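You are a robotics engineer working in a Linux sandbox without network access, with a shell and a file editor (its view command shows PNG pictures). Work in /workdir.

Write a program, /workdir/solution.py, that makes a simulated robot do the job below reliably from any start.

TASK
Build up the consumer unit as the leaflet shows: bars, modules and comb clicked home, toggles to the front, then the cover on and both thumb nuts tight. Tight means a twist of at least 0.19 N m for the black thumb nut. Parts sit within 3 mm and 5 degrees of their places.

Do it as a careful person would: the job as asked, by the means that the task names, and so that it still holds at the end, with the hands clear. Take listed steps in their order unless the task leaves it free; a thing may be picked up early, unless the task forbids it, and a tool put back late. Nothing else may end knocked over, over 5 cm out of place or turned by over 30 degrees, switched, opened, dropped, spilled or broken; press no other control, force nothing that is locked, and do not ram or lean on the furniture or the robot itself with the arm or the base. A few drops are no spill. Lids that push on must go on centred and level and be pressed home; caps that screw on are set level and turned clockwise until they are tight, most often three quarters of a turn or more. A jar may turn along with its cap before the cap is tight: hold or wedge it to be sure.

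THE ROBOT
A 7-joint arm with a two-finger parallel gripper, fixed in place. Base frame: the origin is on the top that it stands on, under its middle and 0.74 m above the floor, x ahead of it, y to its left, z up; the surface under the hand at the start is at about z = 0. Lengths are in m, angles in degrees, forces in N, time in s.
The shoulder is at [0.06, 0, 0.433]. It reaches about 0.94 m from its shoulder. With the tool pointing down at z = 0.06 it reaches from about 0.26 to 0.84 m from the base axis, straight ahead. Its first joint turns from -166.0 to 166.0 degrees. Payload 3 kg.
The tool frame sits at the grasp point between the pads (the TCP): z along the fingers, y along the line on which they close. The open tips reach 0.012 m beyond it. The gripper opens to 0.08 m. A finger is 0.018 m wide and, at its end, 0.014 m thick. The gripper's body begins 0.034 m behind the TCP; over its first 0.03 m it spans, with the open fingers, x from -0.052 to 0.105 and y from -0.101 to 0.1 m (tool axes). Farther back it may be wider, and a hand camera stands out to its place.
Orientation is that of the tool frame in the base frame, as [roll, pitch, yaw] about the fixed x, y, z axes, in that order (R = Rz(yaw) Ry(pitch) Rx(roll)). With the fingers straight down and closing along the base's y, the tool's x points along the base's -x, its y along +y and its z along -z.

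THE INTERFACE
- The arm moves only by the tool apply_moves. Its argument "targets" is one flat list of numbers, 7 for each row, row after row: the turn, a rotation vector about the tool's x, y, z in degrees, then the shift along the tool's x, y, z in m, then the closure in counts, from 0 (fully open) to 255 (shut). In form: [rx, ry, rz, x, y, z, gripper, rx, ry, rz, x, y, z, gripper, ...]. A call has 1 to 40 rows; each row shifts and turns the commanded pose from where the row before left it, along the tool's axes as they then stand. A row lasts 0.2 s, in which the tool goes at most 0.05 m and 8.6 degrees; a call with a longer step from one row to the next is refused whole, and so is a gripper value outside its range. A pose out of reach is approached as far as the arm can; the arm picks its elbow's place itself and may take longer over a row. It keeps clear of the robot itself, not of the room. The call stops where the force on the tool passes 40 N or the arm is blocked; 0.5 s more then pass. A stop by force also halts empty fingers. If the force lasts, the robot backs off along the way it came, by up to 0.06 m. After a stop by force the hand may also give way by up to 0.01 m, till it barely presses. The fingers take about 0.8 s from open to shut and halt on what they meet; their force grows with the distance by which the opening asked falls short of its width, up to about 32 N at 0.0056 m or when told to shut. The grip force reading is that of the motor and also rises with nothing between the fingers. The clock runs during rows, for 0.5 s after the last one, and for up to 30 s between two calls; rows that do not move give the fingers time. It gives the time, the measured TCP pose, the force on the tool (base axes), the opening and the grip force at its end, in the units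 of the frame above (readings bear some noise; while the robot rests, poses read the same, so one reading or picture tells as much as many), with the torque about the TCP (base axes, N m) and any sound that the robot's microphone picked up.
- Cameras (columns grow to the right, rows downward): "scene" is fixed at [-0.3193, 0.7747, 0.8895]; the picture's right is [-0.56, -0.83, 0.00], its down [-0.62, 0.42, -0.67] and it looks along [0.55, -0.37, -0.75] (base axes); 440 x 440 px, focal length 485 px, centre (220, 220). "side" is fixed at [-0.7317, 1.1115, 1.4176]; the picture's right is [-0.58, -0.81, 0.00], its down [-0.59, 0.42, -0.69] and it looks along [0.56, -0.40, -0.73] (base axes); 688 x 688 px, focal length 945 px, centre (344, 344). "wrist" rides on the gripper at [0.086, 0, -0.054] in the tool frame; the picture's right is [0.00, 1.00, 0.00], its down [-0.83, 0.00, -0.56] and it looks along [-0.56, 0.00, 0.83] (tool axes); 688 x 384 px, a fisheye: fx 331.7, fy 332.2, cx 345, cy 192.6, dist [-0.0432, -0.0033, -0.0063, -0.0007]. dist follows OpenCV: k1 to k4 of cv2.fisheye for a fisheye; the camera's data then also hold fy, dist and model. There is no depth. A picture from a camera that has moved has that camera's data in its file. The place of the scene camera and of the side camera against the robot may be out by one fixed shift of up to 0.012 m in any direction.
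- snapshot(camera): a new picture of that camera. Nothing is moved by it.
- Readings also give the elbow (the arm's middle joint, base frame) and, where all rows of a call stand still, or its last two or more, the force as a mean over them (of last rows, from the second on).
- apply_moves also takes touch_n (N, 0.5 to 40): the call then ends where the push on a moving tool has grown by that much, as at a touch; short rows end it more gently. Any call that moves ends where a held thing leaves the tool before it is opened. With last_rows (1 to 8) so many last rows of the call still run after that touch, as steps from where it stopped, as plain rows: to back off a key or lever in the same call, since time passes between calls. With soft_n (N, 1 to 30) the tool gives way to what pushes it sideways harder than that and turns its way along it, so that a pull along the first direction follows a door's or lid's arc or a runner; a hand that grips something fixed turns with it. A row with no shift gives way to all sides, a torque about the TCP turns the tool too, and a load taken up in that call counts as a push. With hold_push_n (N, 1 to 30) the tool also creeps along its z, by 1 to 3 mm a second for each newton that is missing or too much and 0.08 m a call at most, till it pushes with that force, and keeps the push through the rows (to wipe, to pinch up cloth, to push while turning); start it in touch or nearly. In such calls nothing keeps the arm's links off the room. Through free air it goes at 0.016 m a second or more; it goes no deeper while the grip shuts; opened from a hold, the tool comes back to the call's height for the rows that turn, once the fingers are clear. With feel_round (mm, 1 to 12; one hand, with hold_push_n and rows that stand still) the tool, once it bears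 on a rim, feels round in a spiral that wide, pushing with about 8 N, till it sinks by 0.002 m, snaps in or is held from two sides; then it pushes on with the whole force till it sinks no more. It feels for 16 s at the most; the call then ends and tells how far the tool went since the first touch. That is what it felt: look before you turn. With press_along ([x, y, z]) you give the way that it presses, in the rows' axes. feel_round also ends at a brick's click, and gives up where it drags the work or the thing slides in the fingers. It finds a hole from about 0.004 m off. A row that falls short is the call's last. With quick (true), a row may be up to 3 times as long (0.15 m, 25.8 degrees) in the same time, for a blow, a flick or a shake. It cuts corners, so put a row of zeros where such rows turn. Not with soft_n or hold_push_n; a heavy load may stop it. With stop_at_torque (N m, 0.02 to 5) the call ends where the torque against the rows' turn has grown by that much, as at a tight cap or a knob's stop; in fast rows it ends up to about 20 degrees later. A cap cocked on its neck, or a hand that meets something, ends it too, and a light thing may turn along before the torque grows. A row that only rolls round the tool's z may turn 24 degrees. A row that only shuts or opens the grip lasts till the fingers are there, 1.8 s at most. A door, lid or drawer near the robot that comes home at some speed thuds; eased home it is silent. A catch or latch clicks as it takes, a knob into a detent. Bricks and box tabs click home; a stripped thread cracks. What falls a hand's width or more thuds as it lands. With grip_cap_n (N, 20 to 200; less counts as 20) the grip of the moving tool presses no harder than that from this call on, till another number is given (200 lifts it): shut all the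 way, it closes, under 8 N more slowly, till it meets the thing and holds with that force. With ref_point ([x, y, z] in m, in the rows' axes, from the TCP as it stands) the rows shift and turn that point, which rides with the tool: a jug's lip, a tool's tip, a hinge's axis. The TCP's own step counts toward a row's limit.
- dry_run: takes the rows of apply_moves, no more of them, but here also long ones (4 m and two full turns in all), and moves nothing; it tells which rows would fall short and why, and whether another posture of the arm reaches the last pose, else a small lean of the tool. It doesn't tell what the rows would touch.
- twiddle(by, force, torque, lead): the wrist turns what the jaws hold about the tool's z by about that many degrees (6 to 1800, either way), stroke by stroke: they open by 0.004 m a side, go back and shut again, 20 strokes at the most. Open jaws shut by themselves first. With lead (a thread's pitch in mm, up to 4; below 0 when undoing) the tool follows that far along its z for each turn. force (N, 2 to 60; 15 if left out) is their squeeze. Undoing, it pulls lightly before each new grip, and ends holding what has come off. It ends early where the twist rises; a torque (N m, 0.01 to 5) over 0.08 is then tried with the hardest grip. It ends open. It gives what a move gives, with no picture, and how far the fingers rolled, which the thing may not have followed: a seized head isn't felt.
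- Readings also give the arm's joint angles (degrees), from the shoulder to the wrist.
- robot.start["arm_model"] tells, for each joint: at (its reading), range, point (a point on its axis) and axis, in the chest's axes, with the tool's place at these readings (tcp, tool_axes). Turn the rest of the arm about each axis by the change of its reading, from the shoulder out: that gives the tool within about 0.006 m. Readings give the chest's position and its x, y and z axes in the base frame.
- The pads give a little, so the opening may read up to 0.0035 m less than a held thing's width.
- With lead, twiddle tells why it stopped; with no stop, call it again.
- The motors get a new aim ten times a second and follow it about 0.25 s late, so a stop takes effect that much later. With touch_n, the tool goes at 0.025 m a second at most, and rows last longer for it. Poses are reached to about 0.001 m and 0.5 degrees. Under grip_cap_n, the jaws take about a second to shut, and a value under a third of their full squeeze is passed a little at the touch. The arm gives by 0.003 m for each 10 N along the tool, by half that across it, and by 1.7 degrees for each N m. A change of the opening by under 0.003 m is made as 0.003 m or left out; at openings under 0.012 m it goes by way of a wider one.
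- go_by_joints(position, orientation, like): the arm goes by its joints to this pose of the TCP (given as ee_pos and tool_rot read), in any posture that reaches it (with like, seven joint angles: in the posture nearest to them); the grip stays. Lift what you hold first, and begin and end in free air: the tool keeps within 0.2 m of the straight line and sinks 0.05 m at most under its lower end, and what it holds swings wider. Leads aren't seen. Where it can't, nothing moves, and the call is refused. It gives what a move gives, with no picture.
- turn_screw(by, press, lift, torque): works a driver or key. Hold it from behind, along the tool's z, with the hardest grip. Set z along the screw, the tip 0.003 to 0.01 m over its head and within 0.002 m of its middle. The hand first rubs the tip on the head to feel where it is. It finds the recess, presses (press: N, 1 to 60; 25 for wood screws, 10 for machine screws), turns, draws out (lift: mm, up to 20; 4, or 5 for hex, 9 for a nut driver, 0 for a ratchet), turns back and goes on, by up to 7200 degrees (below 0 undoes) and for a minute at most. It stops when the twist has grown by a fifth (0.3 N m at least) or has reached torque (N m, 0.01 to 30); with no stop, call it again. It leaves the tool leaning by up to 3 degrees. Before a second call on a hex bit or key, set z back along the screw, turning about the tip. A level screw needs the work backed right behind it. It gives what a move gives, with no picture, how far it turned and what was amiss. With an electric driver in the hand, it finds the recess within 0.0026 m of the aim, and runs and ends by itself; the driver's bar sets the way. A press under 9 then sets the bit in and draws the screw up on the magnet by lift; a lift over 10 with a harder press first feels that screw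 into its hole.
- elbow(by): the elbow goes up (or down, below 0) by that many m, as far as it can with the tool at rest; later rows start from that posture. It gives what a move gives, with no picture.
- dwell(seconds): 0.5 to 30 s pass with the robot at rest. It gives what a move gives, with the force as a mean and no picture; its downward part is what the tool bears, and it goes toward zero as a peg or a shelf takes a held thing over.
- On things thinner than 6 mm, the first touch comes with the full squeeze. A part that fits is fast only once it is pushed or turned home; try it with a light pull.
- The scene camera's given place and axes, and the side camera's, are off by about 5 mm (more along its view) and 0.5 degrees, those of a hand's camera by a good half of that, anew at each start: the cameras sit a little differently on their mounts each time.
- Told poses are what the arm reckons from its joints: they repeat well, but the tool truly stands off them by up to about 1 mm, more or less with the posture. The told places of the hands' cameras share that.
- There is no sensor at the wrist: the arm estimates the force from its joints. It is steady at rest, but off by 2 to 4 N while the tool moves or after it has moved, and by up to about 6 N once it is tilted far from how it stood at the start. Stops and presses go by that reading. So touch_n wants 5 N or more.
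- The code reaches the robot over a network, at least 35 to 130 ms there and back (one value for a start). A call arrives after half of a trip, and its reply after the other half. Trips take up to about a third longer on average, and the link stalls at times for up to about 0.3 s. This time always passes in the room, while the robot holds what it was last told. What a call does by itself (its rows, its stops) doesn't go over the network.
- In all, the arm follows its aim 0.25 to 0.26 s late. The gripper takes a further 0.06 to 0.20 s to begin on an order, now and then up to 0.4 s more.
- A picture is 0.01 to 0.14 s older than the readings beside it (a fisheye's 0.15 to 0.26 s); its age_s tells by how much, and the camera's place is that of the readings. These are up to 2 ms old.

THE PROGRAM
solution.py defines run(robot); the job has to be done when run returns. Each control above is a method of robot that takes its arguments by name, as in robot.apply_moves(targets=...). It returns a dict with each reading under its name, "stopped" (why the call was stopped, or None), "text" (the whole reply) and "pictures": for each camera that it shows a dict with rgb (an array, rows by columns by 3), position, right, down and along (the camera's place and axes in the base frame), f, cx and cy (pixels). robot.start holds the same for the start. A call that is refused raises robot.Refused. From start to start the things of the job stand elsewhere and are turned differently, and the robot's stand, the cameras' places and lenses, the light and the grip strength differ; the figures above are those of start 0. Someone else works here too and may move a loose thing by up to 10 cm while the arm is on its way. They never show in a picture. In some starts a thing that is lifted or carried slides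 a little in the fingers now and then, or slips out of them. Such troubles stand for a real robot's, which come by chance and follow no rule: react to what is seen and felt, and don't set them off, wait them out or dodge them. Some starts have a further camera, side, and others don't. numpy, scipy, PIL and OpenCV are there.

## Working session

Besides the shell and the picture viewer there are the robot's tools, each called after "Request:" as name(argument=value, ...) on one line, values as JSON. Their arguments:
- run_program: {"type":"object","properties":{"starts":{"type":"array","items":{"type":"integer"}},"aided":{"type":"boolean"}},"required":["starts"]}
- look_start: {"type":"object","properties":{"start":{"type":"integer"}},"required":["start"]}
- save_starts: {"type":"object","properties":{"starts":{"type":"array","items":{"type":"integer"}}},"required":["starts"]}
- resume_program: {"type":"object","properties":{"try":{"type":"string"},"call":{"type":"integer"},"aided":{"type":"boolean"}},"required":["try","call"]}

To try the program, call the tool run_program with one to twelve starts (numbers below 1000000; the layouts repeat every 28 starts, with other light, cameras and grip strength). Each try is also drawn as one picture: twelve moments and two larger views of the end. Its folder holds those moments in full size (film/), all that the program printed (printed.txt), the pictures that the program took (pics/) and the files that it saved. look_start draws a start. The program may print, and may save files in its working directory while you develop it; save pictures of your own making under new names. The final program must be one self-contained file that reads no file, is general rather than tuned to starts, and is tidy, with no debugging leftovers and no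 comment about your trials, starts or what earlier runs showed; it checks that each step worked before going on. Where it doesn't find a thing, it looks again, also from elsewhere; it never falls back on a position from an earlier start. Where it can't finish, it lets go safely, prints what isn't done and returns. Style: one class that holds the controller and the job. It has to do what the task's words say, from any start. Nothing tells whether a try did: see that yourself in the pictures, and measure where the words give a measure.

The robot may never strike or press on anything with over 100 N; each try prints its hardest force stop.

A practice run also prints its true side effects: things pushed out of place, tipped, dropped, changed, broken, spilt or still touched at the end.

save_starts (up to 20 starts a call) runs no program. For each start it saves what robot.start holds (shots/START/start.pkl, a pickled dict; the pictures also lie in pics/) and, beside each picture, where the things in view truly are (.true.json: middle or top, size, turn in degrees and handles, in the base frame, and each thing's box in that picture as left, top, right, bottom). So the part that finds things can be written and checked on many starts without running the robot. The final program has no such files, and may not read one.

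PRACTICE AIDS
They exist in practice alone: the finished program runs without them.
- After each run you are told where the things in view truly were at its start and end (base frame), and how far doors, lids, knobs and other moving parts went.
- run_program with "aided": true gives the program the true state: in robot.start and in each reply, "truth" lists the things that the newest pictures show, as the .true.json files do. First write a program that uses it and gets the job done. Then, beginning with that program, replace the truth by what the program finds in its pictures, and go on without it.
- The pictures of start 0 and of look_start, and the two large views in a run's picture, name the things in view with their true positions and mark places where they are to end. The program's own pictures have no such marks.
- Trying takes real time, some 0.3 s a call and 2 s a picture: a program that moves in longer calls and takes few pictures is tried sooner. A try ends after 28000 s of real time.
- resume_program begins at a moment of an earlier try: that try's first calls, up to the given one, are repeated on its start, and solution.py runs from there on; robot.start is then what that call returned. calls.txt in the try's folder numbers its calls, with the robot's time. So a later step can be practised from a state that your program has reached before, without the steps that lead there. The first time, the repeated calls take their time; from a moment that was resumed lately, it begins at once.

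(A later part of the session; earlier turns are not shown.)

```bash
cd /workdir; ls; ls dev runs; cat dev/p1_geo.py
```

```text
dev
pics
runs
shots
solution.py
start0
v
dev:
__pycache__
ba.py
base.py
cam.py
exp.py
fitgeo.py
geo.py
kin.py
meas.py
p1_geo.py
p2_vis.py
unit.json
unit2.json
vis.py
vw.py

runs:
002_start1
004_start0
005_start4
006_start0
007_start12
008_start12
"""Builds up the consumer unit: bars, modules, comb, cover and thumb nuts.

Every thing is a model of boxes and cylinders.  The hand camera finds it by colour, and its
edges are then fitted to the picture, on the table as well as in the hand.  Poses are 4 x 4
matrices in the base frame, in m; the tables of sizes are in mm.
"""
from itertools import product
from types import SimpleNamespace as Record

import cv2
import numpy as np
from numpy.linalg import inv, norm
from scipy.spatial.transform import Rotation

# ---------------------------------------------------------------- poses

UP = np.array([0.0, 0.0, 1.0])
FINGERS_DOWN = np.diag([-1.0, 1.0, -1.0])


def pose(place=(0, 0, 0), axes=np.eye(3)):
    T = np.eye(4)
    T[:3, :3], T[:3, 3] = axes, place
    return T


def turn(degrees, axis=UP):
    return Rotation.from_rotvec(np.radians(degrees) * np.asarray(axis, float)).as_matrix()


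def rotation_vector(axes):
    return Rotation.from_matrix(axes).as_rotvec(degrees=True)


def apply(T, points):
    return np.asarray(points) @ T[:3, :3].T + T[:3, 3]


def shifted(T, by):
    return pose(T[:3, 3] + by, T[:3, :3])


def direction(v):
    return v / (norm(v, axis=-1, keepdims=True) + 1e-12)


def bearing(v):
    return np.degrees(np.arctan2(v[1], v[0]))


def difference(A, B):
    """Distance and angle between two poses."""
    return norm(A[:3, 3] - B[:3, 3]), norm(rotation_vector(A[:3, :3].T @ B[:3, :3]))


def tool_down(place, heading):
    """Tool pose with the fingers down and the camera looking along the heading."""
    return pose(place, turn(heading) @ FINGERS_DOWN)


# ---------------------------------------------------------------- models

PAINTS = dict(wood=(165, 135, 105), board=(85, 50, 32), label=(175, 155, 35), white=(205, 205, 205),
              grey=(160, 162, 168), rail=(165, 165, 135), slate=(95, 98, 104), black=(42, 42, 45),
              hole=(8, 8, 8), red=(205, 35, 30), blue=(30, 75, 175), yellow=(220, 175, 35),
              green=(30, 135, 60), orange=(215, 100, 35), brass=(185, 145, 60))
PAINT = {name: i for i, name in enumerate(PAINTS)}


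def box(paint, x, y, z):
    """A solid; each range is a pair of bounds or a half width."""
    return PAINT[paint], False, [(-r, r) if np.isscalar(r) else sorted(r) for r in (x, y, z)]


def cylinder(paint, x, radius, z):
    return PAINT[paint], True, [(x - radius, x + radius), (-radius, radius), z]


def make_shape(solids, step=2.0):
    """The solids as arrays, with points and tangents along all of their edges."""
    paint, is_round, ranges = (np.array(a) for a in zip(*solids))
    lo, hi = ranges[..., 0] / 1000, ranges[..., 1] / 1000
    points, tangents = [], []
    for low, size, rounded in zip(lo, hi - lo, is_round):
        if rounded:
            t = np.linspace(0, 2 * np.pi, max(16, int(size[0] * 3140 / step)), endpoint=False)
            for z in (0, 1):
                points.append(low + size * np.c_[0.5 + np.cos(t) / 2, 0.5 + np.sin(t) / 2, z + 0 * t])
                tangents.append(np.c_[-np.sin(t), np.cos(t), 0 * t])
            continue
        for axis, u, v in product(range(3), (0, 1), (0, 1)):
            n = int(size[axis] * 1000 / step + 0.4)
            t = (np.arange(n) + 0.5) / max(n, 1)
            points.append(low + size * np.roll(np.c_[t, u + 0 * t, v + 0 * t], axis, 1))
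            tangents.append(np.tile(np.eye(3)[axis], (n, 1)))
    corners = np.vstack([np.where(pick, hi, lo) for pick in product((False, True), repeat=3)])
    return Record(lo=lo, hi=hi, paint=paint, round=is_round, bounds=np.array([lo.min(0), hi.max(0)]),
                  points=np.vstack(points), tangents=np.vstack(tangents), corners=corners)


def holder_solids(x, y, length, width):
    """A holder for a bar or the comb: a pedestal with a three-sided wall at each end."""
    a, b = length / 2 + 0.5, width / 2 + 0.5
    solids = [box("grey", (x - a - 3, x + a + 3), (y - b - 3, y + b + 3), (15, 30))]
    for s in (-1, 1):
        solids.append(box("grey", (x + s * a, x + s * (a + 3)), (y - b - 3, y + b + 3), (30, 36)))
        solids += [box("grey", (x + s * (a - 12), x + s * (a + 3)), (y + t * b, y + t * (b + 3)), (30, 36))
                   for t in (-1, 1)]
    return solids


def unit_shape():
    solids = [box("board", 185, 100, (0, 12)), box("label", 55.2, (-97.8, -83.7), (11, 12.2)),
              box("white", 170, 80, (12, 15)), box("rail", 120, 17.3, (15, 30))]
    for s in (-1, 1):
        solids += [box("white", 170, (s * 77, s * 80), (12, 29.8)),
                   box("white", (s * 167, s * 170), 80, (12, 29.8)),
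                   cylinder("white", s * 150, 8.8, (15, 71)), cylinder("grey", s * 150, 3, (71, 89))]
        solids += holder_solids(s * 60, 60, 90, 14)
    solids += [box("black", (x - 0.4, x + 0.4), 15, (30, 36)) for x in (-110, -70, *range(-30, 111, 20))]
    return make_shape(solids + holder_solids(20, -54, 140, 12), 3.0)


def module_shape(paint, half):
    solids = [box("grey", half, (-31, 41), (5, 45.5)), box("grey", half, (-41, -31), (5, 21.2)),
              box("grey", half, (-41, -18.3), (0, 5)), box("grey", half, (18.3, 41), (0, 5)),
              box(paint, half, 22.2, (45.5, 65.3))]
    if paint != "grey":
        solids += [box("grey" if paint == "black" else "black", half - 2.3, (-13.7, -5.6), (65.3, 73)),
                   box("white", half - 1.6, (7.4, 16.6), (65, 65.5))]
    return make_shape(solids, 1.5)


def bar_shape(paint):
    return make_shape([box(paint, 44.8, 6.8, (0, 18)), box("brass", 41, 3.9, (18, 25.7))], 1.5)


def comb_shape():
    teeth = [box("orange", (x - 3.1, x + 3.1), (5.9, 21), (16.6, 18)) for x in range(-60, 61, 20)]
    return make_shape([box("orange", 70, 5.9, (0, 22)), box("orange", 14.8, 5.9, (22, 40))] + teeth, 1.5)


def cover_shape():
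    solids = []
    for s in (-1, 1):
        solids += [box("white", 170, (s * 23.8, s * 80), (41.5, 44.2)),
                   box("white", (s * 110.4, s * 170), 80, (41.5, 44.2)),
                   box("white", 170, (s * 77, s * 80), (0, 44.2)),
                   box("white", (s * 167, s * 170), 80, (0, 44.2)),
                   box("slate", 29.6, (s * 49.8, s * 60.3), (44.2, 61.8)),
                   cylinder("hole", s * 150, 3.8, (44, 44.25))]
    return make_shape(solids)


def nut_shape():
    return make_shape([cylinder("black", 0, 12.6, (0, 16)), cylinder("hole", 0, 4, (-0.05, 16.05))], 1.0)


def hand_shape(gap):
    """The gripper, its cameras and the wrist in the tool frame, at an opening in m."""
    g = gap * 500
    solids = [box("white", 21, 101, (-50, -34)), box("white", 30, 101, (-102, -50)),
              box("black", (-52, -20), 16, (-72, -34)), box("black", (68, 106), 17, (-82, -42)),
              box("black", (30, 75), 7, (-105, -68)), box("white", 48, 48, (-270, -102))]
    for s in (-1, 1):
        solids += [box("black", 9, (s * g, s * (g + 14)), (-7, 12)),
                   box("white", 10, (s * g, s * (g + 20)), (-16, -7)),
                   box("white", 11, (s * g, s * (g + 27)), (-34, -16))]
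    return make_shape(solids, 8.0)


STAND = make_shape([box("black", (-200, 146), (-132, 217), (70, 101)), cylinder("grey", 0, 110, (0, 12)),
                    cylinder("grey", 0, 70, (12, 70)), box("white", (-95, 135), 95, (101, 240))], 6.0)


def cast_on_shape(shape, origin, rays):
    """Distance, paint and face of the nearest solid along each ray, in the shape's frame."""
    rays = np.where(np.abs(rays) < 1e-9, 1e-9, rays)
    distance, paint, face = np.full(len(rays), np.inf), np.zeros(len(rays), int), np.zeros(len(rays), int)
    t = (shape.bounds[:, None] - origin) / rays
    hit = np.flatnonzero(np.maximum(t.min(0).max(1), 0) <= t.max(0).min(1))
    if len(hit):
        rays = rays[hit]
        a, b = (shape.lo - origin) / rays[:, None], (shape.hi - origin) / rays[:, None]
        near, far = np.minimum(a, b), np.maximum(a, b)
        for i in np.flatnonzero(shape.round):
            centre = (shape.lo[i, :2] + shape.hi[i, :2]) / 2 - origin[:2]
            radius = (shape.hi[i, 0] - shape.lo[i, 0]) / 2
            A, B = (rays[:, :2] ** 2).sum(1), rays[:, :2] @ centre
            D = B * B - A * (centre @ centre - radius ** 2)
            root = np.sqrt(np.maximum(D, 0))
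            near[:, i, :2] = np.where(D > 0, (B - root) / A, np.inf)[:, None]
            far[:, i, :2] = ((B + root) / A)[:, None]
        t = np.maximum(np.maximum(near[..., 0], near[..., 1]), near[..., 2])
        t[(t > np.minimum(np.minimum(far[..., 0], far[..., 1]), far[..., 2])) | (t < 0)] = np.inf
        first, row = t.argmin(1), np.arange(len(hit))
        distance[hit], paint[hit], face[hit] = t[row, first], shape.paint[first], near[row, first].argmax(1)
    return distance, paint, face


def cast(bodies, origin, rays):
    """The same for the table and a list of (shape, pose), in the base frame."""
    distance = (origin[2] + 1e-4) / np.maximum(-rays[:, 2], 1e-3)
    paint, face = np.full(len(rays), PAINT["wood"]), np.full(len(rays), 2)
    for shape, T in bodies:
        t, p, f = cast_on_shape(shape, (origin - T[:3, 3]) @ T[:3, :3], rays @ T[:3, :3])
        nearer = t < distance
        distance[nearer], paint[nearer], face[nearer] = t[nearer], p[nearer], f[nearer]
    return distance, paint, face


def gap_to_shape(shape, points, limit):
    """Least distance (below 0 inside) from points in a shape's frame to the shape."""
    points = points[((points > shape.bounds[0] - limit) & (points < shape.bounds[1] + limit)).all(1)]
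    if not len(points):
        return limit
    offset = points[:, None] - (shape.lo + shape.hi) / 2
    half = (shape.hi - shape.lo) / 2
    d = np.abs(offset) - half
    d[:, shape.round, 0] = norm(offset[:, shape.round, :2], axis=2) - half[shape.round, 0]
    d[:, shape.round, 1] = -1
    return min(limit, (norm(np.maximum(d, 0), axis=2) + np.minimum(d.max(2), 0)).min())


def clearance(shape, T, bodies, limit=0.02):
    """Least distance between a shape at T and the bodies, up to the limit."""
    least = limit
    for other, U in bodies:
        relative = inv(U) @ T
        corners = apply(relative, shape.corners)
        if ((corners.min(0) < other.bounds[1] + least) & (corners.max(0) > other.bounds[0] - least)).all():
            least = gap_to_shape(other, np.vstack([corners, apply(relative, shape.points)]), least)
            least = min(least, gap_to_shape(shape, apply(inv(relative), other.points[::2]), max(least, 0)))
            if least < 0:
                break
    return least


def lowest(shape, T):
    return apply(T, shape.points)[:, 2].min()


def middle(shape, T):
    return apply(T, shape.bounds.mean(0))
```

```bash
cd /workdir; cat dev/p2_vis.py; cat dev/exp.py; cat solution.py
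```

```text
# ---------------------------------------------------------------- pictures

def project(view, points):
    """Pixels at which the fisheye camera sees these points."""
    q = (points - view.T[:3, 3]) @ view.T[:3, :3]
    r = np.hypot(q[..., 0], q[..., 1]) + 1e-12
    angle = np.arctan2(r, q[..., 2])
    bent = angle * np.polyval(view.lens, np.minimum(angle, 1.4) ** 2)
    return q[..., :2] * (bent / r)[..., None] * view.focal + view.centre


def rays_through(view, pixels):
    m = (pixels - view.centre) / view.focal
    angle = bent = np.minimum(norm(m, axis=-1), 1.15)
    for _ in range(6):
        angle = bent / np.polyval(view.lens, angle ** 2)
    rays = np.concatenate([direction(m) * np.sin(angle)[..., None], np.cos(angle)[..., None]], -1)
    return rays @ view.T[:3, :3].T


def in_picture(view, pixels, margin=5):
    u, v = pixels[..., 0], pixels[..., 1]
    height, width = view.image.shape[:2]
    return ((u > margin) & (u < width - 1 - margin) & (v > margin) & (v < height - 1 - margin)
            & (np.hypot(u - view.centre[0], v - view.centre[1]) < width / 2 - 4 - margin))


def read_pixels(image, pixels):
    u, v = np.moveaxis(pixels.astype(np.float32), -1, 0)
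    return cv2.remap(image, u, v, cv2.INTER_LINEAR, borderMode=cv2.BORDER_REPLICATE)


def colour_features(rgb):
    """Log brightness and two hues that do not depend on shading."""
    r, g, b = np.moveaxis(np.asarray(rgb, np.float32), -1, 0)
    total = r + g + b + 30
    return np.stack([0.25 * np.log(total), 1.5 * (r - g) / total, 0.9 * (r + g - 2 * b) / total], -1)


PAINT_FEATURES = colour_features(list(PAINTS.values()))


def visible_edges(view, shape, T, others):
    """Edge points of a shape that show in a view, with normal, expected contrast and weight."""
    bodies = [(shape, T), view.hand] + others
    eye, points = view.T[:3, 3], apply(T, shape.points)
    pixels, distance = project(view, points), norm(points - eye, axis=1)
    along = project(view, points + 1e-3 * shape.tangents @ T[:3, :3].T) - pixels
    i = np.flatnonzero(in_picture(view, pixels) & (norm(along, axis=1) * distance > 0.1))
    i = i[cast(bodies, eye, direction(points[i] - eye))[0] > distance[i] - 4e-4]
    normal = direction(along[i])[:, ::-1] * [1, -1]
    beside = rays_through(view, np.vstack([pixels[i] + side * normal for side in (-0.3, 0.3, -2, 2)]))
    depth, paint, face = (a.reshape(4, -1) for a in cast(bodies, eye, beside))
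    shows = (((paint[0] != paint[1]) | (face[0] != face[1]) | (np.abs(depth[0] - depth[1]) > 0.003))
             & (depth[:2].min(0) > distance[i] - 0.002) & (depth[2:].min(0) > distance[i] - 0.012))
    alone = ((paint[:2] == paint[2:]) & (face[:2] == face[2:])).all(0)
    contrast = PAINT_FEATURES[paint[1]] - PAINT_FEATURES[paint[0]]
    return i[shows], normal[shows], contrast[shows], np.where(alone, 1.0, 0.3)[shows]


def edge_candidates(view, pixels, normal, contrast, reach):
    """Offsets along each normal at which the picture has an edge, and how well it matches."""
    s = np.arange(-reach - 2.5, reach + 2.6, 0.5)
    line = pixels[:, None] + s[:, None] * normal[:, None]
    along = (normal[:, ::-1] * [1, -1])[:, None]
    colour = sum(read_pixels(view.image, line + k * along) for k in (-1.5, 0, 1.5)) / 3
    slope = norm(colour[:, 5:-3] - colour[:, 3:-5], axis=2)
    features = colour_features(colour)
    step = features[:, 9:-1] - features[:, 1:-9]
    size = norm(contrast, axis=1)[:, None]
    match = (np.clip(1.4 * np.einsum("nsk,nk->ns", direction(step), direction(contrast)) - 0.2, 0.02, 1)
             * np.clip(norm(step, axis=2) / (0.5 * size + 1e-6), 0.1, 1))
    before, here, after = slope[:, :-2], slope[:, 1:-1], slope[:, 2:]
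    peak = (here >= before) & (here > after)
    offset = s[5:-5] + 0.25 * (before - after) / np.minimum(before - 2 * here + after, -1e-6)
    strength = (here / (colour[:, 5:-5].mean(2) + 40)) ** 2
    return peak * offset, peak * np.where(size > 0.09, match, 0.4) * strength / (strength + 0.0225)


def fit_edges(shape, T, views, others, spread, widths=(4, 2.5, 1.5, 1), frame=None, calibrate=False):
    """Moves a shape from T till its edges lie on those in the views.

    spread holds the expected shifts (mm) and turns (degrees) along the axes of frame, and widths
    the shrinking search range in pixels.  With calibrate, the camera's place on its mount is
    fitted too and the views are moved.  Gives the pose and the share of edges that were found.
    """
    frame = pose(middle(shape, T)) if frame is None else frame
    centre, axes = frame[:3, 3], frame[:3, :3]
    spread = np.r_[spread, np.array([5, 5, 5, 0.6, 0.6, 0.6]) * calibrate] + 1e-3
    prior = 4 / (spread * np.tile(np.repeat([1e-3, np.pi / 180], 3), 2)) ** 2
    total, support = np.zeros(12), 0.0
    for width in widths:
        found = []
        for view in views:
            i, normal, contrast, weight = visible_edges(view, shape, T, others)
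            if len(i) < 6:
                continue
            points = apply(T, shape.points[i])
            pixels = project(view, points)
            g = np.stack([((project(view, points + 1e-5 * e) - pixels) * normal).sum(1) * 1e5
                          for e in np.eye(3)], 1)
            jacobian = np.c_[g @ axes, np.cross(points - centre, g) @ axes, -g @ view.T[:3, :3],
                             -np.cross(points - view.T[:3, 3], g) @ view.T[:3, :3]]
            expected = weight * np.where(norm(contrast, axis=1) > 0.09, 1.0, 0.25)
            found.append((jacobian, weight, expected,
                          *edge_candidates(view, pixels, normal, contrast, int(2.5 * width + 2))))
        if not found:
            return T, 0.0
        jacobian, weight, expected, offset, score = (np.concatenate(a) for a in zip(*found))
        best, x = score.max(1), np.zeros(12)
        for _ in range(8):
            residual = offset - (jacobian @ x)[:, None]
            vote = score * np.exp(-0.5 * (residual / width) ** 2)
            votes = vote.sum(1)
            pull = jacobian.T * (weight * votes * best / (votes + 0.15 * best + 0.02))
            x += np.linalg.solve(pull @ jacobian + np.diag(prior),
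                                 pull @ ((vote * residual).sum(1) / (votes + 1e-9)) - prior * (x + total))
        support = (weight * vote.max(1)).sum() / (expected.sum() + 5)
        total += x
        spin = turn(180 / np.pi, axes @ x[3:6])
        T = pose(centre + axes @ x[:3] - spin @ centre, spin) @ T
        for view in views if calibrate else ():
            view.T = view.T @ pose(x[6:9], turn(180 / np.pi, x[9:]))
    return T, support


import pickle
exec(open('/workdir/dev/p1_geo.py').read()+open('/workdir/dev/p2_vis.py').read())
np.set_printoptions(precision=2,suppress=True,linewidth=170)
def mkview(pic,tool,gap,mount):
    u,_,vt=np.linalg.svd(np.array([pic['right'],pic['down'],pic['along']]).T); told=pose(pic['position'],u@vt)
    return Record(image=cv2.GaussianBlur(pic['rgb'].astype(np.float32),(0,0),.6),told=told,T=told@mount,focal=np.array([pic['f'],pic['fy']]),centre=np.array([pic['cx'],pic['cy']]),lens=np.r_[pic['dist'][::-1],1],tool=tool,hand=(hand_shape(gap+.002),tool))
def six(T): return np.r_[T[:3,3]*1e3,rotation_vector(T[:3,:3])]
class X:
    def __init__(s,robot): s.r=robot; s.last=robot.start; s.g=0; s.mount=np.eye(4); s.log=[]; s.U=unit_shape(); s.placed=[]
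    def tool(s): return pose(s.last['ee_pos'],Rotation.from_euler('xyz',s.last['tool_rot'],degrees=True).as_matrix())
    def call(s,rows,**k):
        s.last=s.r.apply_moves(targets=[float(x) for r in rows for x in r],**k)
        extra={k:v for k,v in s.last.items() if k not in ('text','time_s','ee_pos','tool_rot','wrist_force','torque','finger_gap','grasp_force','joint angles','elbow',"joints allow a turn about the tool's z of",'chest position','chest axes','truth','pictures') and v}
        extra={k:str(v)[:150] for k,v in extra.items() if k!='mean force' and not k.startswith('stopped in')}
        if extra: print('   !',extra)
        return s.last
    def go(s,T,step=.04,gain=1,**k):
        A=s.tool(); rv=rotation_vector(A[:3,:3].T@T[:3,:3])*gain; d=(T[:3,3]-A[:3,3])*gain
        n=int(max(1,np.ceil(norm(d)/step),np.ceil(norm(rv)/8)))
        rows=[[*(rv/n),*((A[:3,:3]@turn(i/n,rv)).T@d/n),s.g] for i in range(n)]
        for i in range(0,n,40): s.call(rows[i:i+40],**k)
    def grip(s,gap,**k):
        s.g=int(np.clip(255*(1-gap/.08),0,255)); s.call([[0]*6+[s.g]],**k)
    def look(s,name=''):
        p=s.r.snapshot(camera='wrist')['pictures']['wrist']; s.log.append(dict(name=name,pic=p,read={k:v for k,v in s.last.items() if k!='pictures'}))
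        return mkview(p,s.tool(),s.last['finger_gap'],s.mount)
    def st(s,n): print(n,'pos',np.array(s.last['ee_pos'])*1e3,'F',s.last['wrist_force'],'M',s.last['torque'],'gap',s.last['finger_gap'],'gf',s.last['grasp_force'],'t',s.last['time_s'])
    def truth(s,name,i=0):
        t=[t for t in s.T0 if t['name']==name][i]; return pose([*t['centre'][:2],0],turn(t['yaw']))
    def calib(s):
        s.T0=s.r.start['truth']; U=s.truth('consumer unit'); h=bearing(U[:3,1]); V=[]
        for dx,dy,yaw in ((-.1,-.03,0),(.1,-.03,0),(.05,0,90),(-.12,0,90),(0,0,170)):
            s.go(tool_down(apply(U,[dx,dy,.16]),h+yaw)); V.append(s.look('cal'))
        U,sup=fit_edges(s.U,U,V,[],[10,10,0,0,0,3],(5,3,2,1.5,1,.8),calibrate=True)
        s.mount=inv(V[0].told)@V[0].T; s.unit=U; print('unit',six(U),sup,'mount',six(s.mount)); s.go(tool_down(apply(U,[0,0,.2]),h+90))
    def up(s,z=.2):
        T=s.tool(); T[2,3]=z; s.go(T)
    def pick(s,shape,T,G,width,wide=.016):
        s.up(); A=T@G; B=A.copy(); B[2,3]=.2; s.g=0; s.go(B); s.go(shifted(A,[0,0,.06])); v=s.look('pre')
        T,sup=fit_edges(shape,T,[v],[(s.U,s.unit)],[5,5,0,0,0,5]); print('pick',six(T),round(sup,2))
        s.grip(width+wide); s.go(T@G,step=.015); s.grip(0); s.st('gripped'); s.up(.2); s.st('lifted'); return inv(G)
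    def align(s,shape,H,goal,lift,n=3,spread=(3,.5,3,1,4,1)):
        for k in range(n):
            if k==0:
                A=s.unit@shifted(goal,[0,0,lift])@inv(H); B=A.copy(); B[2,3]=.2; s.go(B); s.go(A,step=.02)
            v=s.look('align'); known=[(sh,s.unit@g) for sh,g in s.placed]
            P,sup=fit_edges(shape,v.tool@H,[v],known+[(s.U,s.unit)],spread,frame=v.tool)
            U,su=fit_edges(s.U,s.unit,[v],known+[(shape,P)],[1,1,.7,.15,.15,.3],(2,1.2,.8),frame=pose(apply(s.unit,goal[:3,3])))
            H=inv(v.tool)@P; want=U@shifted(goal,[0,0,lift]); e=six(inv(want)@P)
            print(' inhand',six(pose(axes=FINGERS_DOWN)@H),round(sup,2),'unit',six(inv(s.unit)@U),round(su,2),'err',e)
            if k<n-1: s.go(want@inv(H),gain=1 if norm(e)>2 else .6)
        return H,U
    def press(s,H,U,goal,force=25):
        z=lambda:six(inv(U@goal)@s.tool()@H)
        s.go(shifted(s.tool(),[0,0,-z()[2]/1e3-.003]),step=.002,touch_n=8); s.st('touch'); print('  rel',z())
        s.call([[0]*6+[s.g]]*8,hold_push_n=force); s.st('press'); print('  rel',z())
    def leave(s,shape,goal,width,wide=.01):
        s.grip(width+wide); s.go(shifted(s.tool(),[0,0,.04]),step=.02); v=s.look('left'); known=[(sh,s.unit@g) for sh,g in s.placed]
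        U,su=fit_edges(s.U,s.unit,[v],known+[(shape,s.unit@goal)],[1,1,.7,.15,.15,.3],(2,1.2,.8),frame=pose(apply(s.unit,goal[:3,3])))
        P,sup=fit_edges(shape,U@goal,[v],known+[(s.U,U)],[3,3,3,3,3,3]); print(' seated',six(inv(U@goal)@P),round(sup,2)); s.placed.append((shape,goal))
    def save(s): pickle.dump(s.log,open('log.pkl','wb'))
def G_(p,h=180): return tool_down(np.array(p)/1e3,h)
def goal_(*p): return pose(np.array(p)/1e3)
import sys
sys.path.insert(0,'/workdir/dev')
from exp import *
def run(robot):
    x=X(robot); x.calib(); m=lambda c:module_shape(c,8.6); GM=G_([0,0,60])
    for nm,i,sh,G,w,goal,lift in (('blue neutral bar',0,bar_shape('blue'),G_([0,0,16]),.014,goal_(-60,60,30),.011),
        ('green earth bar',0,bar_shape('green'),G_([0,0,16]),.014,goal_(60,60,30),.011),
        ('main isolator',0,module_shape('red',18.6),GM,.0444,goal_(-90,0,25),.015),
        ('trip module',0,module_shape('black',18.6),GM,.0444,goal_(-50,0,25),.015),
        *[(n,i,m(c),GM,.0444,goal_(-20+20*k,0,25),.015) for k,(n,i,c) in enumerate((('blue breaker',0,'blue'),('blue breaker',1,'blue'),('yellow breaker',0,'yellow'),('green breaker',0,'green'),('yellow breaker',1,'yellow'),('green breaker',1,'green'),('blank module',0,'grey')))],
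        ):
        print('==',nm)
        H=x.pick(sh,x.truth(nm,i),G,w); H,U=x.align(sh,H,goal,lift,2); x.press(H,U,goal); x.leave(sh,goal,w)
    print('== comb'); sh=comb_shape(); goal=goal_(20,-54,30)
    H=x.pick(sh,x.truth('orange busbar comb')@pose([0,-.0075,0]),G_([0,0,36]),.012); H,U=x.align(sh,H,goal,.011,2); x.press(H,U,goal); x.leave(sh,goal,.012,.005)
    print('== cover'); sh=cover_shape(); goal=goal_(0,0,30)
    H=x.pick(sh,x.truth('white front cover'),G_([0,55,58],0),.0105); v=x.look('cover'); x.r.snapshot(camera='side')
    P,sup=fit_edges(sh,v.tool@H,[v],[],[3,3,3,8,5,2],(8,6,4,2,1),frame=v.tool); print(six(inv(v.tool@H)@P),sup)
    x.call([[0]*6+[x.g]]*25); v=x.look('cover')
    P,sup=fit_edges(sh,P,[v],[],[3,3,3,8,5,2],(8,6,4,2,1),frame=v.tool); print(six(inv(v.tool@H)@P),sup); x.st('held')
    pickle.dump((x.mount,x.unit,x.placed,inv(v.tool)@P,x.T0),open('state.pkl','wb'))
    x.save()
```

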